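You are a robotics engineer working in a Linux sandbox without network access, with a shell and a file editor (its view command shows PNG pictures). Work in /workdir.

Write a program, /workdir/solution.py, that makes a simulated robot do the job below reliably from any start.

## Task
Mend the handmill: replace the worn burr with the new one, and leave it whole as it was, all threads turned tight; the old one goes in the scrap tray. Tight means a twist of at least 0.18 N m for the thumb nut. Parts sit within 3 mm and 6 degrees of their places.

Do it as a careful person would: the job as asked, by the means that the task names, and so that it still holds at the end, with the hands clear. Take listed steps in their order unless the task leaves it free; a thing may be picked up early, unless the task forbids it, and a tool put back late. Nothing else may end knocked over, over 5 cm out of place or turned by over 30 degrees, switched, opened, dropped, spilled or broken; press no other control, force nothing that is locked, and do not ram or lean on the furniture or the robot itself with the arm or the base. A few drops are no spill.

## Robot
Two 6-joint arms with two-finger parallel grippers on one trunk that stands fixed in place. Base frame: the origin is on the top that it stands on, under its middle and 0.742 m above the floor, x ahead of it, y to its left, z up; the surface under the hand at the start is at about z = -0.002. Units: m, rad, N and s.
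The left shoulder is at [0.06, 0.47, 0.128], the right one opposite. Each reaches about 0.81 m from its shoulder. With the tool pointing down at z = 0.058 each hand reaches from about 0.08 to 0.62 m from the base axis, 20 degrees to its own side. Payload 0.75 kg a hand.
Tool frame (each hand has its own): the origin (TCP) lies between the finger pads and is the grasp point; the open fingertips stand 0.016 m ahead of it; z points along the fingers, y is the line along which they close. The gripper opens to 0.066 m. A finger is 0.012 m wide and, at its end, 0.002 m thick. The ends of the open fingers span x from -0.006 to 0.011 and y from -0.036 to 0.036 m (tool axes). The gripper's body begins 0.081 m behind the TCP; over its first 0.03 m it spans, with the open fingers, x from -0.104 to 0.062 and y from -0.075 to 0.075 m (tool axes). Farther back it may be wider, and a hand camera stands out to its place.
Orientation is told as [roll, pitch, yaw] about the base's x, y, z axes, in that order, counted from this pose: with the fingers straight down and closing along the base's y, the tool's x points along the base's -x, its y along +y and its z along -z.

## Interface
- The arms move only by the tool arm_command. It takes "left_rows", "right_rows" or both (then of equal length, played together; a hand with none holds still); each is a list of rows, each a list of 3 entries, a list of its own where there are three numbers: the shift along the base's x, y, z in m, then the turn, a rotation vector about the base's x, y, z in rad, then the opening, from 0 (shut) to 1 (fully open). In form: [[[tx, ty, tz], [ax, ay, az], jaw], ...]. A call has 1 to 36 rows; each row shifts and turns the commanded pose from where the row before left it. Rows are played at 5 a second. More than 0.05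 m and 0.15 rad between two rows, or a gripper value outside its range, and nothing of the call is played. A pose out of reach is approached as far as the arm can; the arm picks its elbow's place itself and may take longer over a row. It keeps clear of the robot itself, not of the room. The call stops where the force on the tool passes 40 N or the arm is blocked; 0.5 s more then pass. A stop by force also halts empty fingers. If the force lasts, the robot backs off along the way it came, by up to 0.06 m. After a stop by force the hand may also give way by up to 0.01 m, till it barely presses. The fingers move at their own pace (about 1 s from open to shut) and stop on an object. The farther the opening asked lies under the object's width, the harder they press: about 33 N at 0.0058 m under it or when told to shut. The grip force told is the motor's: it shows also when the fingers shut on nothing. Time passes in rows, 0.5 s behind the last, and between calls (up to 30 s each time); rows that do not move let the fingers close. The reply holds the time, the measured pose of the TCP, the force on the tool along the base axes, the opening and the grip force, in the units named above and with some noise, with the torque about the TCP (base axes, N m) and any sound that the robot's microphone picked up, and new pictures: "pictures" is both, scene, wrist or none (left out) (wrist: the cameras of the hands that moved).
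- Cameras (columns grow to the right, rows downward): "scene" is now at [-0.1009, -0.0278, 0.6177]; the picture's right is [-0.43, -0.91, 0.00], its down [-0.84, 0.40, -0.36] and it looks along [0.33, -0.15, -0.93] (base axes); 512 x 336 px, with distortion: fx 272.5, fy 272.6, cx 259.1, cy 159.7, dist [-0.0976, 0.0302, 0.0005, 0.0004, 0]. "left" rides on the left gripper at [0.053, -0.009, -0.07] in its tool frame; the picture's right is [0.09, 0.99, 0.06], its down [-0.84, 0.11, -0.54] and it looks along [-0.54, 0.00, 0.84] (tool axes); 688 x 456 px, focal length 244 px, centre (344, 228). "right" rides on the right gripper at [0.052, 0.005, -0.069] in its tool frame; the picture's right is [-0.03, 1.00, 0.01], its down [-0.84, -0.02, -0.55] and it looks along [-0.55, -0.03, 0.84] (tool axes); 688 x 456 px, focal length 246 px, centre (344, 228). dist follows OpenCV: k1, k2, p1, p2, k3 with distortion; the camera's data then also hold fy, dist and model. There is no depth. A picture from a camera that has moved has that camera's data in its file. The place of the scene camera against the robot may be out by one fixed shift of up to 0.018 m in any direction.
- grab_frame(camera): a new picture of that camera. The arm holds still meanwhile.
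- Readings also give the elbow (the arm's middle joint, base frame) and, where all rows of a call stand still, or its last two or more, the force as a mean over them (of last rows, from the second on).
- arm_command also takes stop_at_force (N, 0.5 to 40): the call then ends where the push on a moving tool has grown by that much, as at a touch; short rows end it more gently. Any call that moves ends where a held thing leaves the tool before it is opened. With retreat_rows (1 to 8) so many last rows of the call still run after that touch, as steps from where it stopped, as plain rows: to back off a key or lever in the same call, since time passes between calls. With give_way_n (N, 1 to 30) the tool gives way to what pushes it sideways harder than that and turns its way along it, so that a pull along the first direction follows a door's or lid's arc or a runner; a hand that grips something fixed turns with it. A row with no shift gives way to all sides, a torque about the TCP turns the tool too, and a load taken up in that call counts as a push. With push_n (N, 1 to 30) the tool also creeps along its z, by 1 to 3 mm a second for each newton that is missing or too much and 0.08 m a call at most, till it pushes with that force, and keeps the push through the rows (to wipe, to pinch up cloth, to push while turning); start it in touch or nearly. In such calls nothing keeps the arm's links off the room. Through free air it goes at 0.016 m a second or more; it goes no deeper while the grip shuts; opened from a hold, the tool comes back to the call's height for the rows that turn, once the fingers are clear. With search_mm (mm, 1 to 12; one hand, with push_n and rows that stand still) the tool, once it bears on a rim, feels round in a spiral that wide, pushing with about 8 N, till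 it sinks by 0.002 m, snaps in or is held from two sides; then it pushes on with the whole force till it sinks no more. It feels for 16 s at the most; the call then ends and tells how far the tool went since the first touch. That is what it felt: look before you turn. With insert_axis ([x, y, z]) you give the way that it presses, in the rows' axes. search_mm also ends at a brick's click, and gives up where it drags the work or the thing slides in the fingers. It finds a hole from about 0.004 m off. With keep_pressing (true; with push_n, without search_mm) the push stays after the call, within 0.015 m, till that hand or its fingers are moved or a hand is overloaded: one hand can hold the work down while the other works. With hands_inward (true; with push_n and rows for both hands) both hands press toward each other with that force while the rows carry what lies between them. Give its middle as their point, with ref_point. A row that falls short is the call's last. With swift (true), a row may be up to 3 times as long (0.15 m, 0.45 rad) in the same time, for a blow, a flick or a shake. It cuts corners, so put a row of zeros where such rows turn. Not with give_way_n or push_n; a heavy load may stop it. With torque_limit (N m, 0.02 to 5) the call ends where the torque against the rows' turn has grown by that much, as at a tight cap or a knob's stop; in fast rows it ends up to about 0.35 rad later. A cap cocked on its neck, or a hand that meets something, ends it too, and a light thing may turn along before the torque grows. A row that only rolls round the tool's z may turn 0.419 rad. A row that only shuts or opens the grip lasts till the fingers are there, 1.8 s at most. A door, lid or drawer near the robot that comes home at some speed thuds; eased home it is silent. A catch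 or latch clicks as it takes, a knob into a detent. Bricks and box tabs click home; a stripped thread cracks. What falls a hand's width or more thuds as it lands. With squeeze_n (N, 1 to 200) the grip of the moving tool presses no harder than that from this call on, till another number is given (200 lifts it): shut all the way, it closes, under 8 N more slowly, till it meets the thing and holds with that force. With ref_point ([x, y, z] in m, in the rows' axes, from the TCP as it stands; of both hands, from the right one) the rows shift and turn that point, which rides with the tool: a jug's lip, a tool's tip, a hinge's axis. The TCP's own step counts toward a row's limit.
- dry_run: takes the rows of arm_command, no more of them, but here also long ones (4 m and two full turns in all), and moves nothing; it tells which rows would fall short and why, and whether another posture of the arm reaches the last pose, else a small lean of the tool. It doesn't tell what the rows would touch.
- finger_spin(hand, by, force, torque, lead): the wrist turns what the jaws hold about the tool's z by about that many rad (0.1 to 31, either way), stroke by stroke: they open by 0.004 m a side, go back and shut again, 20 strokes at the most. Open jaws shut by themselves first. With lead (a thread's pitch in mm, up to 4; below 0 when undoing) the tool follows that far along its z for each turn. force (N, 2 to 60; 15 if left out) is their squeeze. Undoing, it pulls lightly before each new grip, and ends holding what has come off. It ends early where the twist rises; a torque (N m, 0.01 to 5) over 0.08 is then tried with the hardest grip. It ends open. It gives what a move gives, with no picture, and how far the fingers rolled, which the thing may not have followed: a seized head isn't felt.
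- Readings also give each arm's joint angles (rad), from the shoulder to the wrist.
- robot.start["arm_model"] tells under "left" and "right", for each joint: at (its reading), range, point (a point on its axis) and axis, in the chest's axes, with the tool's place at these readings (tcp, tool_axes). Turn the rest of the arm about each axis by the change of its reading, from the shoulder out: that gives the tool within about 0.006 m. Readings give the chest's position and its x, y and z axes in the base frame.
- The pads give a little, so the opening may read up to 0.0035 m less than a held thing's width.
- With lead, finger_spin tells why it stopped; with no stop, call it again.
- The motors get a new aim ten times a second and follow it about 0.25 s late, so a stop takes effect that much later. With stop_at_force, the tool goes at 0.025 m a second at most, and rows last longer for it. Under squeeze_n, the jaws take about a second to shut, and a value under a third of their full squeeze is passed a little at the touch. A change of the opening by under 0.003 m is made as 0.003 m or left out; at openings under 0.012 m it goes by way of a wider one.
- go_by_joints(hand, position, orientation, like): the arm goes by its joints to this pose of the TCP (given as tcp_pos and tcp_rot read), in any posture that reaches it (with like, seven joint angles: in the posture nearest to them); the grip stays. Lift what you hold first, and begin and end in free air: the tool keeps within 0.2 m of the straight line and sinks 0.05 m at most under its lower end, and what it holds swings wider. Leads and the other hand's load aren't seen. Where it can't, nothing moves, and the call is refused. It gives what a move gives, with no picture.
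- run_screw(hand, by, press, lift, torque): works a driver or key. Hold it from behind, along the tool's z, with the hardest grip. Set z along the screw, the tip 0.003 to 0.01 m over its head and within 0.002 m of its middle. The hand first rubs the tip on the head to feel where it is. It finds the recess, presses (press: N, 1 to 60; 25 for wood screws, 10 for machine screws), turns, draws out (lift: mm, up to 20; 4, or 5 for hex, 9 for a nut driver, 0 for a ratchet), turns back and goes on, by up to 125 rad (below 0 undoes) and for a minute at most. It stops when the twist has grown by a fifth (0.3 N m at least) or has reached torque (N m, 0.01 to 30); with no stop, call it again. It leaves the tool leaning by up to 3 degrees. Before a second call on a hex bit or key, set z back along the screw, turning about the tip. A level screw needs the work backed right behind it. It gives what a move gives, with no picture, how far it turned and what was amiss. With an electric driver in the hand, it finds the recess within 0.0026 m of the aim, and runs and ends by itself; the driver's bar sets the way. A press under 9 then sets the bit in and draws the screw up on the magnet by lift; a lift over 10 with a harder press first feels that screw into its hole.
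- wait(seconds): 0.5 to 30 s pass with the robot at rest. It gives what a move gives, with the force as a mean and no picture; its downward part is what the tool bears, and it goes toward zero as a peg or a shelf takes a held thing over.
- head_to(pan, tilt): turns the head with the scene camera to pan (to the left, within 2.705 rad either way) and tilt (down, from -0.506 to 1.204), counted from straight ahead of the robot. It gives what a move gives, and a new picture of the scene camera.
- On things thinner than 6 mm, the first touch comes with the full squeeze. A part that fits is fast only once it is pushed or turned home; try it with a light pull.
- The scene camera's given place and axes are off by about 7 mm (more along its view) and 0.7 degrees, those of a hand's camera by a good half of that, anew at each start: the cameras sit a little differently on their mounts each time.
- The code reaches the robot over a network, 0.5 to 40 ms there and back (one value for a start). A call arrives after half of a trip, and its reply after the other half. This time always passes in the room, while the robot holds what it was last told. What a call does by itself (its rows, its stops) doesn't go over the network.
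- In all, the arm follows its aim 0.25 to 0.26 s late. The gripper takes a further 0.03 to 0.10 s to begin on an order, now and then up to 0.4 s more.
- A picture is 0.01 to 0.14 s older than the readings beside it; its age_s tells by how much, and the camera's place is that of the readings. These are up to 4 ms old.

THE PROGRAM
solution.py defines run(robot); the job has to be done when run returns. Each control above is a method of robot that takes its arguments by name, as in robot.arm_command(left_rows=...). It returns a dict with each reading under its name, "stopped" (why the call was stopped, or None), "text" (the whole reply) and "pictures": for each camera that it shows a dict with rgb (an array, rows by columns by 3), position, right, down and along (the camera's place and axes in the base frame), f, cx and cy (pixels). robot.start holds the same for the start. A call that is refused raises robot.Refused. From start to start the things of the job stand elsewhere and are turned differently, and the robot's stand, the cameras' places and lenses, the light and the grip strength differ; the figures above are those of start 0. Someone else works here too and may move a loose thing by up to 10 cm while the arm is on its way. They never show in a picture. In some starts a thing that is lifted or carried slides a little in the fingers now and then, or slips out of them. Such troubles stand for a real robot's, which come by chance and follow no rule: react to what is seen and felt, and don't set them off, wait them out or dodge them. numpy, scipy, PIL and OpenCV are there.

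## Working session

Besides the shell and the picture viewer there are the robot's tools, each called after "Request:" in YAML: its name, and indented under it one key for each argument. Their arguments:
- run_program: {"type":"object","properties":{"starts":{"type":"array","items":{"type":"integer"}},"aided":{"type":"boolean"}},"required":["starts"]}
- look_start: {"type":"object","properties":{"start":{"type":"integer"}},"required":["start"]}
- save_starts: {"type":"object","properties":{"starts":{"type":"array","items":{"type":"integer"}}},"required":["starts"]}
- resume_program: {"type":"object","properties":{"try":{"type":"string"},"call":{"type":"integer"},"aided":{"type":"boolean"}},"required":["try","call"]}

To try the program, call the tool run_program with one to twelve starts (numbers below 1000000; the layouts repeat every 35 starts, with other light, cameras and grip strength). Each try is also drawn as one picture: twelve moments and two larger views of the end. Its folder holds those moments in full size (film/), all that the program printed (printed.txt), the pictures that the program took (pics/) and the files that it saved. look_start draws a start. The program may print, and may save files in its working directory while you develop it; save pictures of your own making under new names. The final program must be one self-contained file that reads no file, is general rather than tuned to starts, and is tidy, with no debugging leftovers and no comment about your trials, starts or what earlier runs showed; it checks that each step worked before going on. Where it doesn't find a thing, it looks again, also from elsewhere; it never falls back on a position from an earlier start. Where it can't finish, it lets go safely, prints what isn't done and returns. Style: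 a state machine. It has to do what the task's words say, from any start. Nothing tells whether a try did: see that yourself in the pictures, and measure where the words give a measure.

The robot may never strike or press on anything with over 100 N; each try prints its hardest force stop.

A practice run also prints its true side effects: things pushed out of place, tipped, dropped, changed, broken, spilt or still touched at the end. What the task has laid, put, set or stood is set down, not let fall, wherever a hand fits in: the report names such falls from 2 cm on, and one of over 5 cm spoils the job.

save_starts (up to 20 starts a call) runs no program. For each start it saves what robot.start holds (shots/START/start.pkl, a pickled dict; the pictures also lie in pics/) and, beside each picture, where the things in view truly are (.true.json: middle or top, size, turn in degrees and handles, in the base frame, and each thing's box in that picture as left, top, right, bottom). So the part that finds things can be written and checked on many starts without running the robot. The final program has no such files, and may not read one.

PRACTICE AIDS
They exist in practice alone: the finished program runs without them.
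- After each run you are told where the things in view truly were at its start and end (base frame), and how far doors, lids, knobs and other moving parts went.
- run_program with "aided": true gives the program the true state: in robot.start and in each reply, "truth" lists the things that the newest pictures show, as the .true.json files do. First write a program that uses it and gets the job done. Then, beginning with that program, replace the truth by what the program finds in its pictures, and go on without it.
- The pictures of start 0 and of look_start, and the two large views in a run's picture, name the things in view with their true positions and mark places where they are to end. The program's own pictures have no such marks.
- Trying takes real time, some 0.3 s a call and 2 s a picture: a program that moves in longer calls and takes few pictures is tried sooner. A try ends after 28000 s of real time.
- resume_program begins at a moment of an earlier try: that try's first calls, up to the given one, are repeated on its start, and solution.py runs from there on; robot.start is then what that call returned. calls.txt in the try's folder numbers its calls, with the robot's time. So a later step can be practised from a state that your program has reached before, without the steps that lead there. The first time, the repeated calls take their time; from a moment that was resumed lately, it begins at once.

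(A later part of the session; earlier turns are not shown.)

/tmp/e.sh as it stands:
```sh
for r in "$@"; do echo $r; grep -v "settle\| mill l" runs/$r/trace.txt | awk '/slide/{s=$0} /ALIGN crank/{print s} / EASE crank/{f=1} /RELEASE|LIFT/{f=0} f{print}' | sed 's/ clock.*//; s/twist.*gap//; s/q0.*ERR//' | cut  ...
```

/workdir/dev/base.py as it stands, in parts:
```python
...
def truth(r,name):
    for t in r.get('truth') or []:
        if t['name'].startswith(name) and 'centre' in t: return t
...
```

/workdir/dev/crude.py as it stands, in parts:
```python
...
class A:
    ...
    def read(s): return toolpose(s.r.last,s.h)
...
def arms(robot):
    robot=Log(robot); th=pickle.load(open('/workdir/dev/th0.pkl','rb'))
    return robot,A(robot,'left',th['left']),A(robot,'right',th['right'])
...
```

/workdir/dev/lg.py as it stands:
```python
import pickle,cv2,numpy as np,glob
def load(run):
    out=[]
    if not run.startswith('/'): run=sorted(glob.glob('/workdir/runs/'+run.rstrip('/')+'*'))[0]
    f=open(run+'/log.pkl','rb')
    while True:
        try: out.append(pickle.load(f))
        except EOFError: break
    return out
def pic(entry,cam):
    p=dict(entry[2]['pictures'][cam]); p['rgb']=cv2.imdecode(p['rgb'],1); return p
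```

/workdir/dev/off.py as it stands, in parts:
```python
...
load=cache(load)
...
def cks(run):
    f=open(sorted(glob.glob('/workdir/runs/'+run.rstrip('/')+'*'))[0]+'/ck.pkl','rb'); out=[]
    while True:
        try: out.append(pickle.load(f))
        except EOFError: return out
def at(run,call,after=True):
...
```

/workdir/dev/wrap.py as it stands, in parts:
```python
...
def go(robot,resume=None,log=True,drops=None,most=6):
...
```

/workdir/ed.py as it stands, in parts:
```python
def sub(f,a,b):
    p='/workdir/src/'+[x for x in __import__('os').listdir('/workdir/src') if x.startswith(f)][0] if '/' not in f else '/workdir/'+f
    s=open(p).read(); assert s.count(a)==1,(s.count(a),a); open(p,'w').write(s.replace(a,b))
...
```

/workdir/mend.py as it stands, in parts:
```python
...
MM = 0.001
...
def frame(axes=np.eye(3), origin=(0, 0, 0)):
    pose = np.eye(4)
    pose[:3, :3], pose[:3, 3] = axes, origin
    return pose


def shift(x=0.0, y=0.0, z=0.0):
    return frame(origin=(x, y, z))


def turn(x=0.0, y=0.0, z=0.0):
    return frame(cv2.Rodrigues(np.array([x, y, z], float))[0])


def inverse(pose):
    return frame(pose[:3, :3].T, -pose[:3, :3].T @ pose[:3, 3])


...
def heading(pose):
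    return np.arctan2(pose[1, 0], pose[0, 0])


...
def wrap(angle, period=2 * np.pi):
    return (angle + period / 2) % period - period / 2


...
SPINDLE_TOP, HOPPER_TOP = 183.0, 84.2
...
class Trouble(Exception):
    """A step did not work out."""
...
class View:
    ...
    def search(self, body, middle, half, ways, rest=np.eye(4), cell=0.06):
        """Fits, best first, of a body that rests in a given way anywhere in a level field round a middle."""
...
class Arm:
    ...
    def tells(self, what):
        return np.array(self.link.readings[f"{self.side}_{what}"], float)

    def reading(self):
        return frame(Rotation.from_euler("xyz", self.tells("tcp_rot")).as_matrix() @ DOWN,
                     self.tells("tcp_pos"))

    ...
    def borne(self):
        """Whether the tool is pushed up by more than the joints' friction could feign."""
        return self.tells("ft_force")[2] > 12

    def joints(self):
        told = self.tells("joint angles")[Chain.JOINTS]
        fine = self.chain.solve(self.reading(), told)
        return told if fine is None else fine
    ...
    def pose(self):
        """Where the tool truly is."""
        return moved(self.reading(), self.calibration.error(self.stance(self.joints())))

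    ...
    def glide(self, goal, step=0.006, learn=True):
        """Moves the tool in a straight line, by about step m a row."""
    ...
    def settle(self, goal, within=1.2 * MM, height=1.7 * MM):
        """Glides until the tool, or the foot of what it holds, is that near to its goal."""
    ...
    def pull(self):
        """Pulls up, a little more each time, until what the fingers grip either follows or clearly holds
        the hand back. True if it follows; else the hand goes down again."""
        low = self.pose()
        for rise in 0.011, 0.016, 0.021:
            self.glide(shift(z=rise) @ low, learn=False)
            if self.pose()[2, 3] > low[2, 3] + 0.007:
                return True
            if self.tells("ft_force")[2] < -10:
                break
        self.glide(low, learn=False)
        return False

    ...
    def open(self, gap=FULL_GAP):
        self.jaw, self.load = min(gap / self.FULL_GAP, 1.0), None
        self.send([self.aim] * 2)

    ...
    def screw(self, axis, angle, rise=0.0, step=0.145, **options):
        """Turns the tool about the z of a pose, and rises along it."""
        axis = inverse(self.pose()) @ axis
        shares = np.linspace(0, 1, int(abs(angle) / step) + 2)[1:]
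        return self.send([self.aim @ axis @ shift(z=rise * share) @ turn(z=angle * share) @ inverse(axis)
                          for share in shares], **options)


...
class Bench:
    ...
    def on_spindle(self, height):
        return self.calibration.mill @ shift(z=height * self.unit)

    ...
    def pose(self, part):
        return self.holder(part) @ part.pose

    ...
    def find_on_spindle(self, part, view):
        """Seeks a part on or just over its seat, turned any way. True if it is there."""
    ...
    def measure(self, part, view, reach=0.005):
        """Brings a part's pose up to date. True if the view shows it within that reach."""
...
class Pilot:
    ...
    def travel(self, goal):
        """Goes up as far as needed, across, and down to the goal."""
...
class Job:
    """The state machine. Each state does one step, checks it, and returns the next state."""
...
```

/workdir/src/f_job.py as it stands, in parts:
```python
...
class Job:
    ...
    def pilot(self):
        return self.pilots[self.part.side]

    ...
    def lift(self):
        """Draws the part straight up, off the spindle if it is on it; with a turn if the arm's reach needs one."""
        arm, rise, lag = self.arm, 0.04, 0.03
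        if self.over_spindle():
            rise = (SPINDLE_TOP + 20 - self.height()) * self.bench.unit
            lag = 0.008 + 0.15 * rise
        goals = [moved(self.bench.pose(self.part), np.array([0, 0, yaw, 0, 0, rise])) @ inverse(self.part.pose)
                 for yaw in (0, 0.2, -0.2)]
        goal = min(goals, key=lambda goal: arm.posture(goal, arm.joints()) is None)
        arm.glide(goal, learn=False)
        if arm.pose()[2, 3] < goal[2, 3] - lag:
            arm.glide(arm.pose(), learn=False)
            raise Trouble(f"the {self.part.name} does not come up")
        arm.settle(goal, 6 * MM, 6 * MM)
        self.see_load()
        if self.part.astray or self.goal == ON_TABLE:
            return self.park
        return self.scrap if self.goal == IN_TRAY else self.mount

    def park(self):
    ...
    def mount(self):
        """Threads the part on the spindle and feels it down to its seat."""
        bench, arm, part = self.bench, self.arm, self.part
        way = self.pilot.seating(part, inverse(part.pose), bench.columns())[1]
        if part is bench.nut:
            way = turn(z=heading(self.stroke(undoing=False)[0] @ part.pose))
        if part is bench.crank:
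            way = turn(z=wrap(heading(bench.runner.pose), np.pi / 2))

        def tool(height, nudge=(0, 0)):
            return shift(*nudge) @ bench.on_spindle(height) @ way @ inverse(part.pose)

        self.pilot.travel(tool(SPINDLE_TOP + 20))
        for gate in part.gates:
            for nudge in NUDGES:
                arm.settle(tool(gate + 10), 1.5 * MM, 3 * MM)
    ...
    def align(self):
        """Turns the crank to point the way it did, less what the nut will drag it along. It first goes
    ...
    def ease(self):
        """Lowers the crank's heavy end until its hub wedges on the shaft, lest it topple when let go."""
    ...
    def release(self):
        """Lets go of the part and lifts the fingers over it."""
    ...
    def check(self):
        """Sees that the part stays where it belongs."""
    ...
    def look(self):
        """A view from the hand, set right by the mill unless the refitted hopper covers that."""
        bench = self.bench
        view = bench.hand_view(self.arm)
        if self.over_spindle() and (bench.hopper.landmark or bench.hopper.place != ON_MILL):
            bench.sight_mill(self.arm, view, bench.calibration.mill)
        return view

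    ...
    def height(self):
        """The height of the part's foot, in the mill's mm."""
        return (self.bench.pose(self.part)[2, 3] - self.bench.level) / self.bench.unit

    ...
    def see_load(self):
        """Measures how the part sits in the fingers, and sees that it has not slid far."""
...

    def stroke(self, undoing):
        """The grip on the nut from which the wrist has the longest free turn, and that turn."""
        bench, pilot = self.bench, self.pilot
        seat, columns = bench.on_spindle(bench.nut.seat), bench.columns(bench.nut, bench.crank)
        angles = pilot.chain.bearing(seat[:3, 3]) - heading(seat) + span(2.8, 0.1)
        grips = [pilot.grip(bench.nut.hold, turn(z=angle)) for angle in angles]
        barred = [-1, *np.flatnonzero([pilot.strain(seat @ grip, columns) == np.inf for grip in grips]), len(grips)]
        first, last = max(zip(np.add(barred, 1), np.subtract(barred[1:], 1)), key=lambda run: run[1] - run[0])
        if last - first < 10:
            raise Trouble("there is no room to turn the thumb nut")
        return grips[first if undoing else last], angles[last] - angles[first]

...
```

Request:
resume_program:
  try: "069_start798"
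  call: 460
  aided: true

```text
start 798: the program ran to its end; ended at 1013 s after 178 calls; force stops 0; side effects: none; picture: runs/081_start798/film.png
truly, at the start (base frame, m): new burr middle [-0.003, -0.319, 0.006], turned 125.0 degrees; runner with its shaft middle [0.127, 0.067, 0.14], turned -94.0 degrees; brass hopper middle [0.127, 0.067, 0.119], turned -94.0 degrees; crank middle [0.123, 0.024, 0.198], turned -94.0 degrees; thumb nut middle [0.127, 0.067, 0.195], turned -94.0 degrees; scrap tray top [0.186, -0.096, 0.003], turned 177.0 degrees; sealed herb jar middle [0.417, -0.481, 0.075], turned -113.0 degrees; leaflet middle [0.358, 0.31, 0.141], turned -99.0 degrees; sealed herb jar middle [0.431, -0.324, 0.075], turned -67.0 degrees; sealed herb jar middle [0.465, -0.196, 0.075], turned -105.0 degrees; sealed herb jar middle [0.665, -0.428, 0.075], turned 87.0 degrees
truly, at the end (base frame, m): runner with its shaft middle [0.126, 0.066, 0.14], turned -93.0 degrees; brass hopper middle [0.128, 0.066, 0.119], turned -95.0 degrees; crank middle [0.125, 0.021, 0.194], turned -93.0 degrees; thumb nut middle [0.072, 0.191, 0.007], turned 167.0 degrees; worn burr middle [0.187, -0.093, 0.01], turned -105.0 degrees; scrap tray top [0.186, -0.096, 0.003], turned 177.0 degrees; scrap tray middle [0.186, -0.096, 0.01], turned 177.0 degrees; sealed herb jar middle [0.431, -0.324, 0.075], turned -67.0 degrees; sealed herb jar middle [0.417, -0.481, 0.075], turned -113.0 degrees; leaflet middle [0.358, 0.31, 0.141], turned -99.0 degrees; sealed herb jar middle [0.465, -0.196, 0.075], turned -105.0 degrees
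160.8 163.1 0.114 -> [-1.4 -0.3  1.5] 0.107 0.024 True
161.8 163.1 0.109 -> [-0.7 -0.1  2.6] 0.120 0.030 True
161.5 163.2 0.112 -> [-1.6 -0.6  1.7] 0.106 0.028 True
161.2 163.0 0.107 -> [-0.1 -0.2  1.6] 0.108 0.026 True
160.5 163.3 0.112 -> [-0.3  0.5  1.9] 0.108 0.037 True
```

Request:
resume_program:
  try: "060_start766"
  call: 430
  aided: true

```text
start 766: the program ran to its end; ended at 916 s after 166 calls; force stops 0; side effects: none; picture: runs/082_start766/film.png
truly, at the start (base frame, m): new burr middle [0.211, -0.099, -0.003], turned -126.0 degrees; runner with its shaft middle [0.175, 0.076, 0.117], turned -95.0 degrees; brass hopper middle [0.175, 0.076, 0.099], turned -95.0 degrees; crank middle [0.172, 0.038, 0.168], turned -95.0 degrees; thumb nut middle [0.175, 0.076, 0.166], turned -95.0 degrees; scrap tray top [0.206, -0.319, -0.005], turned 135.0 degrees; leaflet middle [0.433, 0.334, 0.122], turned -85.0 degrees; sealed herb jar middle [0.487, -0.206, 0.067], turned -96.0 degrees; sealed herb jar middle [0.521, -0.326, 0.067], turned -90.0 degrees; scrap tray middle [0.206, -0.319, 0.002], turned 135.0 degrees; sealed herb jar middle [0.455, -0.457, 0.067], turned -74.0 degrees
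truly, at the end (base frame, m): runner with its shaft middle [0.175, 0.077, 0.117], turned -93.0 degrees; brass hopper middle [0.177, 0.075, 0.099], turned -96.0 degrees; crank middle [0.173, 0.037, 0.165], turned -93.0 degrees; thumb nut middle [0.21, 0.235, -0.002], turned -161.0 degrees; worn burr middle [0.212, -0.31, 0.001], turned 16.0 degrees; scrap tray top [0.206, -0.314, -0.005], turned 136.0 degrees; scrap tray middle [0.206, -0.314, 0.002], turned 136.0 degrees; sealed herb jar middle [0.455, -0.457, 0.067], turned -74.0 degrees; leaflet middle [0.433, 0.334, 0.122], turned -85.0 degrees; sealed herb jar middle [0.521, -0.326, 0.067], turned -90.0 degrees; sealed herb jar middle [0.487, -0.206, 0.067], turned -96.0 degrees
161.3 163.0 0.108 -> [-1.4 -0.4  1.5] 0.112 0.033 True
159.1 163.3 0.114 -> [-0.5  0.1  1.3] 0.107 0.034 True
161.6 163.0 0.106 -> [0.1 0.2 1.1] 0.106 0.031 True
the crank does not sit on the shaft
161.8 163.3 0.109 -> [-0.9 -0.3  1.3] 0.106 0.040 True
```

```bash
cd /workdir; sh /tmp/e.sh 082_start766 | sed -n 17,30p; cat > solution.py <<'E'
import sys; sys.path.insert(0,'/workdir/dev')
import wrap, mend
def twisted(s):
    for a in s.bench.arms.values(): a.aim=a.reading()
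    s.troubles=1
    s.see_load()
    return s.release
mend.Job.twisted=twisted
def run(robot): wrap.go(robot,resume=('074_start774',452,'twisted'))
E
```

```text
92    crank in a hand  [-0.5 -0.5  0.6] yaw 0 tilt 6/6
92    slide crank [ -4.9 104.7   2.9   1.    0.2  -1.8]
122    slide crank [ -2.9 148.6   3.7   1.6   0.1   0.3]
129 EASE crank
130    crank in a hand  [-1.2 -0.4  0.4] yaw -0 tilt 2/2
130    slide crank [-17.2 194.2  -1.4   2.1   0.1  -3.6]
135    crank in a hand  [-1.1 -0.8  1.3] yaw 0 tilt 7/7
135    slide crank [-28.1 202.4  13.6   1.4   0.2  -6.7]
149    slide crank [-27.8 198.7  12.9   1.3   0.2  -6.5]
156 EASE crank
157    crank in a hand  [-0.7 -0.1  0.7] yaw 0 tilt 0/0
157    slide crank [-26.8 200.2  11.3   1.5   0.1  -6.6]
162    crank in a hand  [-0.4 -0.3  0.8] yaw 0 tilt 6/6
162    slide crank [-28.1 195.3  11.1   1.5   0.2  -6.8]
```

Request:
resume_program:
  try: "072_start774"
  call: 529
  aided: true

```text
start 774: the program ran to its end; ended at 1138 s after 136 calls; force stops 0; side effects: none; picture: runs/083_start774/film.png
truly, at the start (base frame, m): new burr middle [0.236, -0.143, 0.003], turned -72.0 degrees; runner with its shaft middle [0.15, -0.031, 0.132], turned -96.0 degrees; brass hopper middle [0.15, -0.031, 0.112], turned -96.0 degrees; crank middle [0.146, -0.073, 0.184], turned -96.0 degrees; thumb nut middle [0.15, -0.031, 0.185], turned -26.0 degrees; scrap tray top [0.243, -0.382, 0.001], turned 81.0 degrees; sealed herb jar middle [0.463, -0.328, 0.074], turned -103.0 degrees; sealed herb jar middle [0.466, -0.458, 0.074], turned -111.0 degrees; scrap tray middle [0.243, -0.382, 0.008], turned 81.0 degrees; leaflet middle [0.426, 0.259, 0.124], turned -94.0 degrees; sealed herb jar middle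 [0.437, -0.582, 0.074], turned -81.0 degrees
truly, at the end (base frame, m): runner with its shaft middle [0.15, -0.03, 0.132], turned -101.0 degrees; brass hopper middle [0.15, -0.031, 0.112], turned -96.0 degrees; crank middle [0.304, -0.263, 0.011], turned -140.0 degrees; thumb nut middle [0.195, 0.192, 0.005], turned -28.0 degrees; worn burr middle [0.246, -0.382, 0.007], turned -118.0 degrees; scrap tray top [0.243, -0.382, 0.001], turned 81.0 degrees; scrap tray middle [0.243, -0.382, 0.008], turned 81.0 degrees; leaflet middle [0.426, 0.259, 0.124], turned -94.0 degrees; sealed herb jar middle [0.463, -0.328, 0.074], turned -103.0 degrees; sealed herb jar middle [0.466, -0.458, 0.074], turned -111.0 degrees; sealed herb jar middle [0.437, -0.582, 0.074], turned -81.0 degrees
Trouble: the crank has slid in the fingers.
Trouble: the crank does not sit on the shaft.
Trouble: the crank does not come up.
Trouble: the crank does not come up.
Trouble: the crank does not come up.
Trouble: the crank does not come up.
Trouble: the crank does not come up.
Trouble: the left arm cannot reach there.
Not done: putting the crank on the mill; it is on the mill.
Not done: putting the thumb nut on the mill; it is on the table.
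```

```bash
cd /workdir; grep -v "settle\| mill l" runs/083_start774/trace.txt | sed 's/ clock.*//; s/twist.*gap//' | cut -c1-175 | head -120
```

```text
1    crank in a hand q0.29 d [0. 0. 0. 0. 0. 0.] [34.6  0.  11. ] r[-179.5  -11.7  179.7] ERR [  3.5   4.1 -10.9] yaw 1 tilt 6/13
1    crank in a hand q0.33 d [0. 0. 0. 0. 0. 0.] [34.6  0.  11. ] r[-179.5  -11.7  179.7] ERR [  3.5   4.1 -10.9] yaw 1 tilt 6/13
1    crank in a hand q0.21 d [0. 0. 0. 0. 0. 0.] [34.6  0.  11. ] r[-179.5  -11.7  179.7] ERR [  3.5   4.1 -10.9] yaw 1 tilt 6/13
1    slide crank [-9.2  4.9 -3.5  4.3  0.2  3.3]
1 RECOVER crank
1 LIFT crank
2    push [-6.4 -8.  -0.3 -0.6  3.4 18.1] F [-0.1 11.  -4.8] h 220.4
8    crank in a hand q0.28 d [0. 0. 0. 0. 0. 0.] [34.6  0.  11. ] r[-179.5  -11.7  179.7] ERR [  3.3   4.5 -10.4] yaw 2 tilt 6/13
8    crank in a hand q0.18 d [0. 0. 0. 0. 0. 0.] [34.6  0.  11. ] r[-179.5  -11.7  179.7] ERR [  3.3   4.5 -10.4] yaw 2 tilt 6/13
8    crank in a hand q0.23 d [0. 0. 0. 0. 0. 0.] [34.6  0.  11. ] r[-179.5  -11.7  179.7] ERR [  3.3   4.5 -10.4] yaw 2 tilt 6/13
8    slide crank [ 0.  0.  0.  0.  0. -0.]
8 PARK crank
13    crank in a hand q0.33 d [0. 0. 0. 0. 0. 0.] [34.6  0.  11. ] r[-179.5  -11.7  179.7] ERR [  4.6   2.5 -10.1] yaw 1 tilt 0/10
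13    crank in a hand q0.32 d [0. 0. 0. 0. 0. 0.] [34.6  0.  11. ] r[-179.5  -11.7  179.7] ERR [  4.6   2.5 -10.1] yaw 1 tilt 0/10
13    crank in a hand q0.33 d [0. 0. 0. 0. 0. 0.] [34.6  0.  11. ] r[-179.5  -11.7  179.7] ERR [  4.6   2.5 -10.1] yaw 1 tilt 0/10
13    slide crank [ 0.  0.  0.  0.  0. -0.]
18    push [-6.1  3.4  1.8 -0.5 -2.6  2.3] F [-0.3 -1.   1.6] h 6.9
19    push [-6.2  3.4  1.8 -0.8 -2.7  2.3] F [-0.3 -0.7  2. ] h 4.4
20    push [-4.5 -2.8 -3.9  0.8 -2.6  1.8] F [-0.1  0.1  1.3] h 1.6
21    push [-4.9 -4.8 -0.5  0.9 -2.2  2.6] F [0.  1.3 7.5] h -0.1
22    push [-4.9 -4.8 -0.5  0.9 -2.3  5.1] F [-0.9  3.3 14.8] h -0.1
23    push [-1.2 -0.6 -4.8  0.3 -0.1  0.1] F [ 0.7 -1.7 -3.1] h -0.0
23 RELEASE crank
24    push [-0.   0.  -0.   0.1 -0.   0. ] F [ 0.4 -0.5 -2.2] h -0.0
26    push [-4.7 -1.2 -2.3 -0.1 -1.1  1.4] F [-0.9 -0.6 -4.9] h -0.0
26 SEEK crank
26    face left 0.114 0.172
29    cand crank [(0.26, array([ 65.9, 132.4,  -4.5]), 0), (0.25, array([192.8, 187.4,  -4.7]), 0)] ([0.088, 0.178, 0.011], 90)
29    cand crank [(0.62, array([114. , 212. ,  10.4]), 89), (0.43, array([102.4, 214.3,  10.5]), 86)] ([0.088, 0.178, 0.011], 90)
29    cand crank [(0.62, array([114. , 212.1,  10.5]), 89), (0.62, array([114. , 212. ,  10.4]), 89)] ([0.088, 0.178, 0.011], 90)
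29 APPROACH crank
33    crank on the table q0.75 d [ 56.9 -31.4  -7.1  -1.2  -0.6  -0.2] [112.7 211.5  10.3] r[  89.9   -0.1 -101.7] ERR [-1.6 -1.9 -0.5] yaw -1 tilt 90/90
33 TAKE crank
37    crank on the table q0.71 d [ 8.3 -4.7  5.7 -0.2  0.4  0.2] [112.5 211.9  10.5] r[  90.     0.5 -101.4] ERR [-1.6 -1.7 -0.7] yaw -0 tilt 90/90
39    shut 0.0235 32.6
39 LIFT crank
40    push [ 2.   0.4 -0.5  0.4  1.1 -3.2] F [-0.3  1.1 -3.7] h 49.7
42    crank in a hand q0.74 d [ 2.6  0.6  0.9  0.1 -0.1  0.1] [ 26.1 -85.4  24. ] r[-128.3   -0.1   89.7] ERR [-1.5 -1.4  0.2] yaw -0 tilt 90/90
42    slide crank [ 2.6  2.  -5.1  1.3  0.  -0.4]
42 PARK crank
48    crank in a hand q0.70 d [ 4.5  1.  -6.3 -0.   0.1 -0.2] [ 26.3 -85.4  24.2] r[-128.5   -0.3   90. ] ERR [ 0.4 -3.4 -1.1] yaw -0 tilt 1/2
48    slide crank [ 6.1 -1.9  0.6  0.9 -0.   0. ]
51    push [-3.5 -3.   0.6 -0.  -0.5  0.3] F [-0.8 -0.3  1.1] h 5.5
52    push [-4.7 -0.5 -0.1  0.  -0.4  0.1] F [-1.2  0.1  0.8] h 2.7
53    push [-2.3  2.7 -1.4 -0.1 -0.1 -0.3] F [-0.1 -0.9  1.5] h -0.5
54    push [ 1.6  1.7 -3.7  0.  -0.1  1.4] F [-1.1 -0.5  9.2] h -1.3
55    push [ 8.1 -5.9 -2.2  0.5  0.5  3.7] F [-0.5 -1.5 15.3] h -1.0
56    push [-0.2 -0.6  1.2  0.   0.  -0. ] F [-1.  -1.   2.7] h -1.0
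56 RELEASE crank
57    push [0. 0. 0. 0. 0. 0.] F [-0.2 -1.2  1.9] h -1.0
59    push [-0.4 -9.3  8.3  2.1  2.  -1.4] F [ 0.3  0.6 -2.5] h -1.0
59 SEEK crank
59    face left 0.184 0.287
62    cand crank [(0.86, array([225. , 275.5,  -3.4]), 0), (0.31, array([154.7, 299.5,  -5.3]), 0)] ([0.19, 0.291, 0.02], 0)
62 APPROACH crank
67    crank on the table q0.83 d [-10.3  -1.4  -0.1   1.1  -1.4   0.2] [226.1 274.1  -3.2] r[  0.3  -0.1 159.7] ERR [ 2.  -2.3 -0.1] yaw -0 tilt 0/0
67 TAKE crank
70    crank on the table q0.79 d [-2.2  3.8 -0.2  0.   0.1 -0.3] [226.1 274.2  -3.5] r[  0.5  -0.3 159.7] ERR [ 2.1 -2.2 -0.2] yaw -0 tilt 1/0
75    push [-5.  -7.8  5.6  1.5 -2.4  1.3] F [0.1 0.3 0.9] h 0.2
76    push [ 1.  -0.5  5.   0.8 -1.7  1.8] F [-1.1 -0.1  7.7] h 0.2
77    push [-1.2 -0.7  5.4  0.7 -1.9  4.2] F [-2.1  1.9 15.4] h 0.2
78    push [ 4.1 -0.6  7.2 -0.1  0.4  0.2] F [ 0.1  0.3 -1.8] h 0.2
79    shut 0.013 33.1
79 LIFT crank
80    push [ 2.5 -4.1  5.6  0.8 -0.7 -1.2] F [ 0.6 -0.1 -4. ] h 38.0
82    crank in a hand q0.81 d [ 4.  -1.3  9.2  0.1  0.2 -0.2] [29.6  0.2 11.8] r[-179.6  -11.1 -179.8] ERR [ 2.2 -2.   0.2] yaw -0 tilt 0/0
82    slide crank [-6.2 -6.9  4.7 -0.8  0.2  3.8]
82 MOUNT crank
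88    crank in a hand q0.71 d [ 0.7 -2.6  1.1 -0.   0.1  0. ] [29.6  0.2 11.8] r[-179.5  -11.1 -179.9] ERR [-0.6 -0.7 -0. ] yaw 0 tilt 0/1
88    slide crank [-8.9 -6.   4.2 -0.7  0.1  3.7]
90    push [-2.5  0.7  1.   0.6  1.4  1.5] F [ 1.5 -9.8  1.5] h 172.4
94    crank in a hand q0.66 d [ 2.2 -0.8  0.3  0.   0.1  0.2] [29.7  0.2 11.6] r[-179.4  -11.2 -179.9] ERR [-1.1 -0.9  0.1] yaw -0 tilt 0/1
94    slide crank [-9.6 -3.7  4.  -0.7  0.2  3.6]
98    push [-24.6  -3.2   2.6  -0.2   0.4   9. ] F [ 0.6 -8.4  6.1] h 169.1
100 ALIGN crank
101    screw False q6 -0.337  0.013 [25.3  0.2 -8.1] [-0.5  2.4  2.2]
102    screw False q6 -0.353  0.013 [25.3  0.3 -8.2] [-0.1  0.4  2.2]
103    screw False q6 -0.303  0.013 [25.4  0.  -8.2] [ 0.5 -2.6  9.1]
104    screw False q6 -0.293  0.013 [25.3  0.1 -8.1] [-0.7  3.7  1.3]
104 EASE crank
105    crank in a hand q0.71 d [125.9  14.3   0.4  -0.1  -0.4   7.4] [27.7  0.1  4.5] r[ 179.2  -18.4 -179.9] ERR [-1.2 -0.6  0.5] yaw 0 tilt 6/7
105    slide crank [ 14.1 120.6  -2.2  -1.5   0.   -0.2]
110    crank in a hand q0.69 d [-0.9  5.4 -1.1  0.  -0.1 -0.2] [27.6  0.1  4.6] r[ 178.8  -18.3 -179.8] ERR [-1.  -0.5 -0.3] yaw -1 tilt 6/6
110    slide crank [ 19.5 119.2  -2.   -1.6  -0.   -0.1]
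110 RECOVER crank
110 LIFT crank
111    push [ 28.3   3.7  -6.4  -0.1   0.8 -13.8] F [-1.3  8.2 -3.9] h 190.3
112    push [ 9.2  1.9 -0.7 -0.2  0.2 -5.8] F [-0.1 -1.4  2.1] h 185.0
112 RECOVER crank
112 LIFT crank
113    push [ 28.3   3.5  -2.2   0.3  -0.1 -13.6] F [-1.5  9.1 -3.6] h 190.5
114    push [ 9.3  2.9  0.3 -0.  -0.6 -4.9] F [ 0.  -1.5  1. ] h 186.0
114 RECOVER crank
114 LIFT crank
115    push [ 26.3   3.8   1.1   0.3  -0.5 -13.4] F [-0.8 10.4 -3.4] h 190.7
116    push [12.2  1.6  1.6 -0.  -0.7 -5.4] F [ 0.6 -1.7  2.2] h 185.8
116 RECOVER crank
116 LIFT crank
117    push [ 26.4   5.8   2.2   0.6  -1.2 -12.1] F [-2.1 10.2 -4.3] h 191.9
118    push [16.2  2.2 -0.4  0.4 -1.2 -6. ] F [-1.8  5.1 -1.8] h 186.4
118 RECOVER crank
118 LIFT crank
119    push [ 28.2   4.5  -3.3   0.2  -1.4 -12.4] F [-2.7 10.4 -5. ] h 191.7
120    push [10.3  2.8 -0.2  0.1 -0.8 -4.8] F [ 0.2 -0.2  0.7] h 187.4
120 RECOVER crank
120 LIFT crank
120 GIVE_UP crank
120 LIFT crank
125    push [ 0.5  3.1  0.7 -1.1  0.4 -1.1] F [  2.  -13.3   2.2] h 181.5
126    push [ 0.3  1.2  2.8 -0.7  0.9 -1.2] F [ 1.2 -7.8  1.9] h 178.9
127    push [ 6.3  0.6  4.8  0.7  2.1 -1.1] F [-0.3 -1.3  1.9] h 176.8
128    push [ 9.4  1.3  6.7  1.2  2.7 -1.2] F [-0.9  3.6 -1.2] h 174.3
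129    push [ 6.2 -0.3  6.7  1.4  2.7  0.1] F [ 0.   4.  -0.5] h 173.1
130    push [ 1.1 -1.7  4.8  1.3  2.6  2.7] F [1.2 0.2 5.2] h 173.0
131    push [-8.  -2.7  4.9  1.3  2.6  5.5] F [ 2.5 -5.8  9.7] h 173.1
132    push [-4.1 -1.5  1.1 -0.4  0.6  0.3] F [  2.4 -12.5   4.1] h 173.2
133    ! ['heard: thud']
134    push [-10.9  -4.2  -3.1  -1.    0.8   4.9] F [-2.1  9.4 -4.7] h 173.2
134 FINISH crank
136 END cpu 38 wall 306
```

View /workdir/runs/083_start774/film.png

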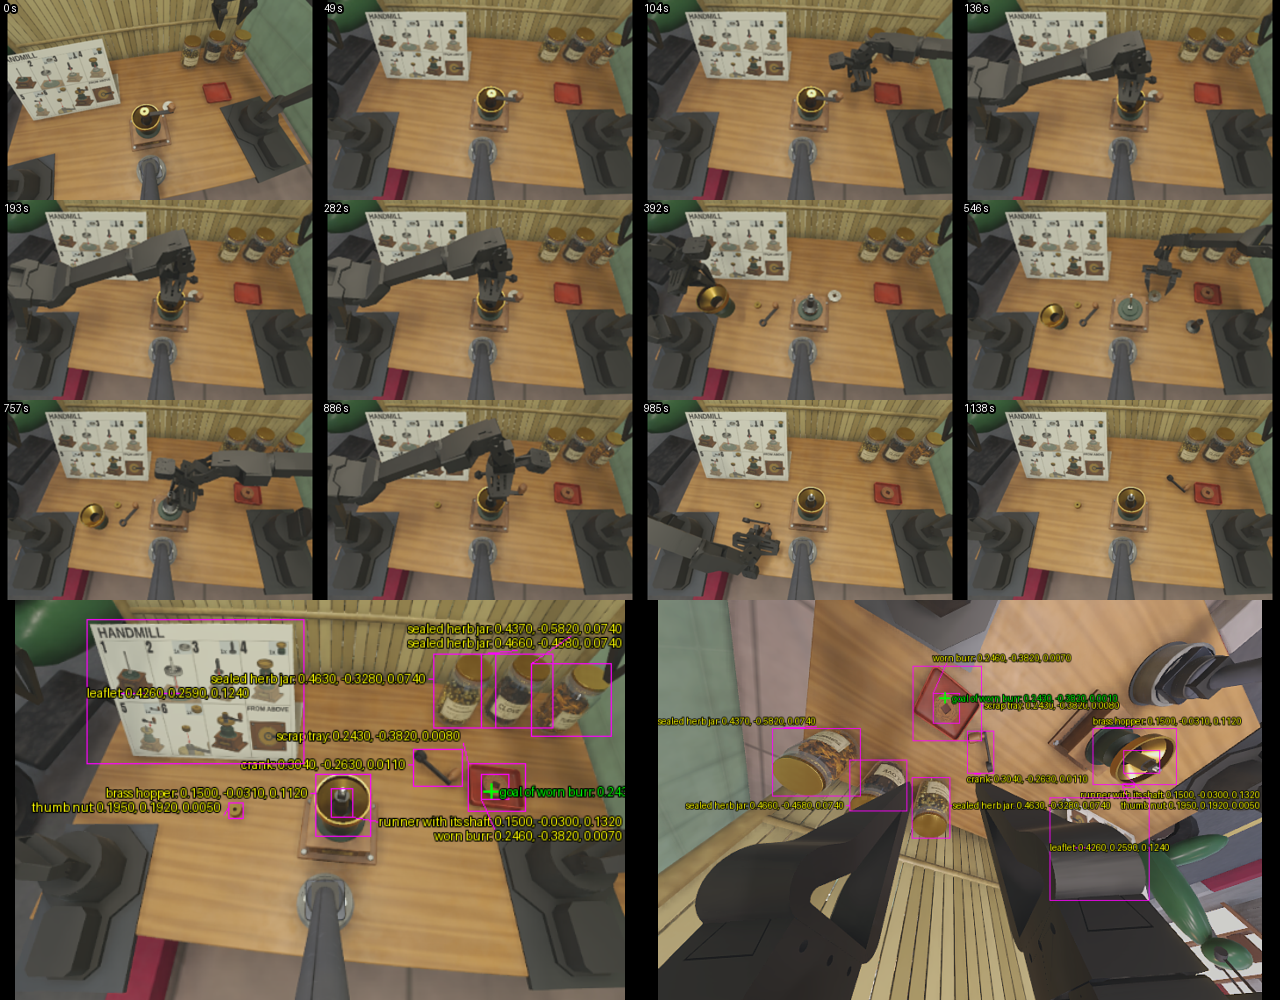

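```bash
cd /workdir && cat > /tmp/r2.py <<'E'
import sys; sys.path.insert(0,'/workdir/dev')
from off import *
for n,name,job,_ in cks('083_start774'):
    if 80<n<113: print(n,name,job.bench.arms['left'].bias*1e3)
import re
for run in sorted(glob.glob('/workdir/runs/058*')+glob.glob('/workdir/runs/060*')+glob.glob('/workdir/runs/069*')+glob.glob('/workdir/runs/074*')):
    r=run.split('/')[-1]; T=open(run+'/trace.txt').read()
    n=int(re.findall(r'(\d+) CHECK hopper',T)[-1])+1
    out=[]
    for err in 0,0.12,-0.2:
        job,b,v=at(r,n); t=truth(load(r)[n][2],'runner'); p=b.runner; p.pose=p.pose@turn(z=err)
        ok=b.measure(p,v); e1=np.degrees(wrap(heading(b.pose(p))-np.radians(t['yaw']),np.pi/2))
        out.append(f'{ok}:{e1:+.1f}')
    ok=b.find_on_spindle(p,v); out.append(f'| {ok}:{np.degrees(wrap(heading(b.pose(p))-np.radians(t["yaw"]),np.pi/2)):+.1f}')
    print(r,*out)
E
python3 /tmp/r2.py; grep -A3 "LIFT runner" runs/045_start131/trace.txt | cut -c1-110 | head -24
```

```text
82 mount [  2.1   9.5  13.2 -16.5 -61.6   3.4]
100 align [ -7.7 -24.1  22.4   2.4 -11.7  -8.8]
104 ease [ -7.7 -24.1  22.4   2.4 -11.7  -8.8]
110 recover [ -7.5   3.7  23.    2.1  -6.1 -10.8]
110 lift [ -7.5   3.7  23.    2.1  -6.1 -10.8]
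112 recover [ -7.5   3.7  23.    2.1  -6.1 -10.8]
112 lift [ -7.5   3.7  23.    2.1  -6.1 -10.8]
058_start163 True:-0.2 True:+0.3 True:-0.9 | True:-1.8
058_start164 True:+0.7 True:+1.0 True:+0.3 | True:-0.5
058_start165 True:-0.6 True:-0.3 True:-1.3 | True:-1.2
058_start166 True:+0.1 True:+0.4 True:-0.6 | True:+0.7
058_start167 True:-1.4 True:-1.0 True:-1.8 | True:-1.9
058_start168 True:+0.5 True:+0.8 True:+0.2 | True:+1.1
060_start761 True:-0.7 True:-0.2 True:-1.3 | True:+0.2
060_start766 True:-0.1 True:+0.4 True:-1.4 | True:+0.5
069_start793 True:-0.3 True:-0.2 True:-0.7 | True:-0.3
069_start798 True:+0.3 True:+0.7 True:-0.3 | True:+0.8
069_start803 True:+0.3 True:+0.7 True:-0.4 | True:-0.8
074_start774 True:-0.1 True:+0.1 True:-0.6 | True:-0.7
173 LIFT runner clock 360.4 cpu 63 wall 502
174    push [-20.7   1.9  -4.2  -1.2  -1.8  -5.7] F [ 0.  -2.5 -5.7] h 197.2
175    settle 1 [-13.7   1.9  -2.9  -1.7  -1.1  -1.4]
176    mill r q0.75 raw [ 2.8 -1.1  1.3 -0.9 -0.1 -0.9] took [ 1.   0.3  0.  -0.3  0.2 -0.3] unit 0.979 yaw -9
--
195 LIFT runner clock 414.0 cpu 76 wall 565
196    push [ 25.6  12.5  -0.7  -1.3   4.  -15.9] F [-0.1  0.3 -6.3] h 49.9
197    push [ 0.6 -4.2 -0.2  0.4 -0.2 -0.8] F [ 0.5  0.9 -0.8] h 49.0
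197 RECOVER runner clock 417.1 cpu 76 wall 568
197 LIFT runner clock 417.1 cpu 76 wall 568
198    push [ 27.6  14.4  -2.4  -1.8   3.7 -17.3] F [ 0.9 -1.8 -5.5] h 71.2
199    push [ 5.  -0.5  2.  -0.1  1.6 -3. ] F [ 1.9 -1.9 -1.1] h 67.9
199 RECOVER runner clock 420.2 cpu 76 wall 571
199 LIFT runner clock 420.2 cpu 76 wall 571
200    push [ 25.   11.8  -0.8  -1.5   4.7 -15.3] F [ 0.8 -0.9 -6.1] h 92.2
201    push [17.6  6.3  6.5 -1.7  4.4 -9.6] F [ 3.5 -5.  -2.6] h 81.8
201 RECOVER runner clock 423.3 cpu 76 wall 573
201 LIFT runner clock 423.3 cpu 76 wall 573
202    push [ 29.7  10.4   6.8  -0.6   4.5 -17.1] F [ 0.2 -1.1 -5.7] h 104.1
203    push [10.9 -3.3  1.4  0.1  2.1 -5. ] F [ 1.  -1.  -3.1] h 98.5
203 RECOVER runner clock 426.5 cpu 76 wall 576
203 LIFT runner clock 426.5 cpu 76 wall 576
204    push [ 28.4  10.2   5.8   0.2   4.6 -14.2] F [ 1.  -1.  -5.6] h 123.9
205    push [ 7.  -2.3  8.9  0.8  0.9 -3.9] F [ 1.7 -4.3 -1.9] h 119.6
```

```bash
cd /workdir && python3 - <<'E'
import sys; sys.path.insert(0,'/workdir')
from ed import *
sub('f','''        self.see_load()
        shoulder = self.bench.pose(self.part) @ shift(x=11.7 * self.bench.unit)
''','''        def see_it_sit():
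            self.see_load()
            if self.height() > self.part.seat + 4:
                raise Trouble("the crank does not sit on the shaft")

        see_it_sit()
        shoulder = self.bench.pose(self.part) @ shift(x=11.7 * self.bench.unit)
''')
sub('f','''        self.see_load()
        if self.height() > self.part.seat + 4:
            raise Trouble("the crank does not sit on the shaft")
        return self.release
''','''        see_it_sit()
        return self.release
''')
sub('f','''        if arm.pose()[2, 3] < goal[2, 3] - lag:
            arm.glide(arm.pose(), learn=False)
            raise Trouble(f"the {self.part.name} does not come up")
        arm.settle(goal, 6 * MM, 6 * MM)
''','''        if arm.pose()[2, 3] > goal[2, 3] - lag or not arm.held_down():
            arm.settle(goal, 6 * MM, 6 * MM)
        if arm.pose()[2, 3] < goal[2, 3] - lag:
            arm.glide(arm.pose(), learn=False)
            raise Trouble(f"the {self.part.name} does not come up")
''')
sub('d','''        return self.tells("ft_force")[2] > 12
''','''        return self.tells("ft_force")[2] > 12

    def held_down(self):
        return self.tells("ft_force")[2] < -10
''')
sub('d','''            if self.tells("ft_force")[2] < -10:
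''','''            if self.held_down():
''')
sub('f','way = turn(z=wrap(heading(bench.runner.pose), np.pi / 2))','way = turn(z=wrap(self.shaft_heading(), np.pi / 2))')
sub('f','''    def stroke(self, undoing):
''','''    def shaft_heading(self):
        """How the runner is turned. After trouble it is measured anew, past the hub of the crank in the hand."""
        bench = self.bench
        if self.troubles:
            with suppress(Hindered):
                self.pilot.travel(bench.on_spindle(SPINDLE_TOP + 20) @ shift(x=0.02) @ inverse(bench.crank.pose))
                bench.measure(bench.runner, self.look())
        return heading(bench.runner.pose)

    def stroke(self, undoing):
''')
E
sh build.sh; awk 'length>120' mend.py; grep -n -A18 "def ease" src/f_job.py; cat > solution.py <<'E'
import sys; sys.path.insert(0,'/workdir/dev')
import wrap as W, mend
from mend import *
def trial(s):
    b,arm,p=s.bench,s.arm,s.part
    for angle in 0.15,-0.2,0.3:
        arm.screw(b.calibration.mill,angle,step=0.05); s.troubles=1
        try: s.lift(); s.mount(); print('runner',angle,round(heading(b.runner.pose),3)); s.align(); s.see_load(); print(s.height())
        except Trouble as t: print(t)
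        b.runner.pose=frame()
    s.troubles=0
    s.ease(); s.release(); s.check()
def twisted(s):
    for a in s.bench.arms.values(): a.aim=a.reading()
    s.troubles=1
    s.see_load()
    return s.release
mend.Job.trial=trial; mend.Job.twisted=twisted
def run(robot):
    import glob,re
    for f in sorted(glob.glob('/workdir/runs/0[5-7]*/trace.txt')):
        m=re.search(r'(\d+) EASE crank clock %s '%robot.start['clock'],open(f).read())
        if m: return W.go(robot,resume=(f.split('/')[3],int(m[1]),'trial'))
    W.go(robot,resume=('074_start774',452,'twisted'))
E
```

```text
228:    def ease(self):
229-        """Lowers the crank's heavy end until its hub wedges on the shaft, lest it topple when let go."""
230-        def see_it_sit():
231-            self.see_load()
232-            if self.height() > self.part.seat + 4:
233-                raise Trouble("the crank does not sit on the shaft")
234-
235-        see_it_sit()
236-        shoulder = self.bench.pose(self.part) @ shift(x=11.7 * self.bench.unit)
237-        tool, gap = inverse(shoulder) @ self.arm.pose(), (shoulder - self.bench.on_spindle(self.part.seat))[2, 3]
238-        for share in 0.25, 0.5, 0.75, 1:
239-            self.arm.glide(shift(z=-share * gap) @ shoulder @ turn(y=share * (CRANK_DROOP + shoulder[2, 0])) @ tool)
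240-        see_it_sit()
241-        return self.release
242-
243-    def start_thread(self):
244-        """Gives the nut its first turn, and pulls lightly to feel that the thread has taken."""
245-        arm, angle = self.arm, self.stroke(undoing=False)[1]
246-        arm.screw(self.bench.calibration.mill, -angle, -angle * PITCH, torque_limit=0.2)
```

Request:
resume_program:
  try: "072_start774"
  call: 529
  aided: true

```text
start 774: the program ran to its end; ended at 1134 s after 128 calls; force stops 0; side effects: none; picture: runs/084_start774/film.png
truly, at the start (base frame, m): new burr middle [0.236, -0.143, 0.003], turned -72.0 degrees; runner with its shaft middle [0.15, -0.031, 0.132], turned -96.0 degrees; brass hopper middle [0.15, -0.031, 0.112], turned -96.0 degrees; crank middle [0.146, -0.073, 0.184], turned -96.0 degrees; thumb nut middle [0.15, -0.031, 0.185], turned -26.0 degrees; scrap tray top [0.243, -0.382, 0.001], turned 81.0 degrees; sealed herb jar middle [0.463, -0.328, 0.074], turned -103.0 degrees; sealed herb jar middle [0.466, -0.458, 0.074], turned -111.0 degrees; scrap tray middle [0.243, -0.382, 0.008], turned 81.0 degrees; leaflet middle [0.426, 0.259, 0.124], turned -94.0 degrees; sealed herb jar middle [0.437, -0.582, 0.074], turned -81.0 degrees
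truly, at the end (base frame, m): runner with its shaft middle [0.15, -0.03, 0.132], turned -94.0 degrees; brass hopper middle [0.15, -0.032, 0.112], turned -96.0 degrees; crank middle [0.148, -0.073, 0.182], turned -94.0 degrees; thumb nut middle [0.17, -0.046, 0.14], turned 28.0 degrees; worn burr middle [0.246, -0.382, 0.007], turned -118.0 degrees; scrap tray top [0.243, -0.382, 0.001], turned 81.0 degrees; scrap tray middle [0.243, -0.382, 0.008], turned 81.0 degrees; sealed herb jar middle [0.463, -0.328, 0.074], turned -103.0 degrees; sealed herb jar middle [0.466, -0.458, 0.074], turned -111.0 degrees; sealed herb jar middle [0.437, -0.582, 0.074], turned -81.0 degrees; leaflet middle [0.426, 0.259, 0.124], turned -94.0 degrees
Trouble: the crank has slid in the fingers.
Trouble: the left arm was held up: out of reach.
Trouble: the left arm cannot reach there.
Trouble: the left arm cannot reach there.
Trouble: the left arm cannot reach there.
Trouble: the left arm cannot reach there.
Trouble: the left arm cannot reach there.
Trouble: the left arm cannot reach there.
Trouble: the left arm cannot reach there.
Trouble: the left arm cannot reach there.
Not done: putting the thumb nut on the mill; it is on the mill.
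```

Request:
resume_program:
  try: "069_start798"
  call: 460
  aided: true

```text
start 798: the program ran to its end; ended at 927 s after 94 calls; force stops 0; side effects: none; picture: runs/085_start798/film.png
truly, at the start (base frame, m): new burr middle [-0.003, -0.319, 0.006], turned 125.0 degrees; runner with its shaft middle [0.127, 0.067, 0.14], turned -94.0 degrees; brass hopper middle [0.127, 0.067, 0.119], turned -94.0 degrees; crank middle [0.123, 0.024, 0.198], turned -94.0 degrees; thumb nut middle [0.127, 0.067, 0.195], turned -94.0 degrees; scrap tray top [0.186, -0.096, 0.003], turned 177.0 degrees; sealed herb jar middle [0.417, -0.481, 0.075], turned -113.0 degrees; leaflet middle [0.358, 0.31, 0.141], turned -99.0 degrees; sealed herb jar middle [0.431, -0.324, 0.075], turned -67.0 degrees; sealed herb jar middle [0.465, -0.196, 0.075], turned -105.0 degrees; sealed herb jar middle [0.665, -0.428, 0.075], turned 87.0 degrees
truly, at the end (base frame, m): runner with its shaft middle [0.126, 0.067, 0.14], turned -93.0 degrees; brass hopper middle [0.128, 0.066, 0.119], turned -95.0 degrees; crank middle [0.124, 0.022, 0.194], turned -93.0 degrees; thumb nut middle [0.072, 0.191, 0.007], turned 167.0 degrees; worn burr middle [0.187, -0.093, 0.01], turned -105.0 degrees; scrap tray top [0.186, -0.096, 0.003], turned 177.0 degrees; scrap tray middle [0.186, -0.096, 0.01], turned 177.0 degrees; sealed herb jar middle [0.431, -0.324, 0.075], turned -67.0 degrees; sealed herb jar middle [0.417, -0.481, 0.075], turned -113.0 degrees; leaflet middle [0.358, 0.31, 0.141], turned -99.0 degrees; sealed herb jar middle [0.465, -0.196, 0.075], turned -105.0 degrees
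runner 0.15 0.173
162.24097433073732
runner -0.2 -0.137
161.9102906563038
runner 0.3 0.288
161.8107297972032
```

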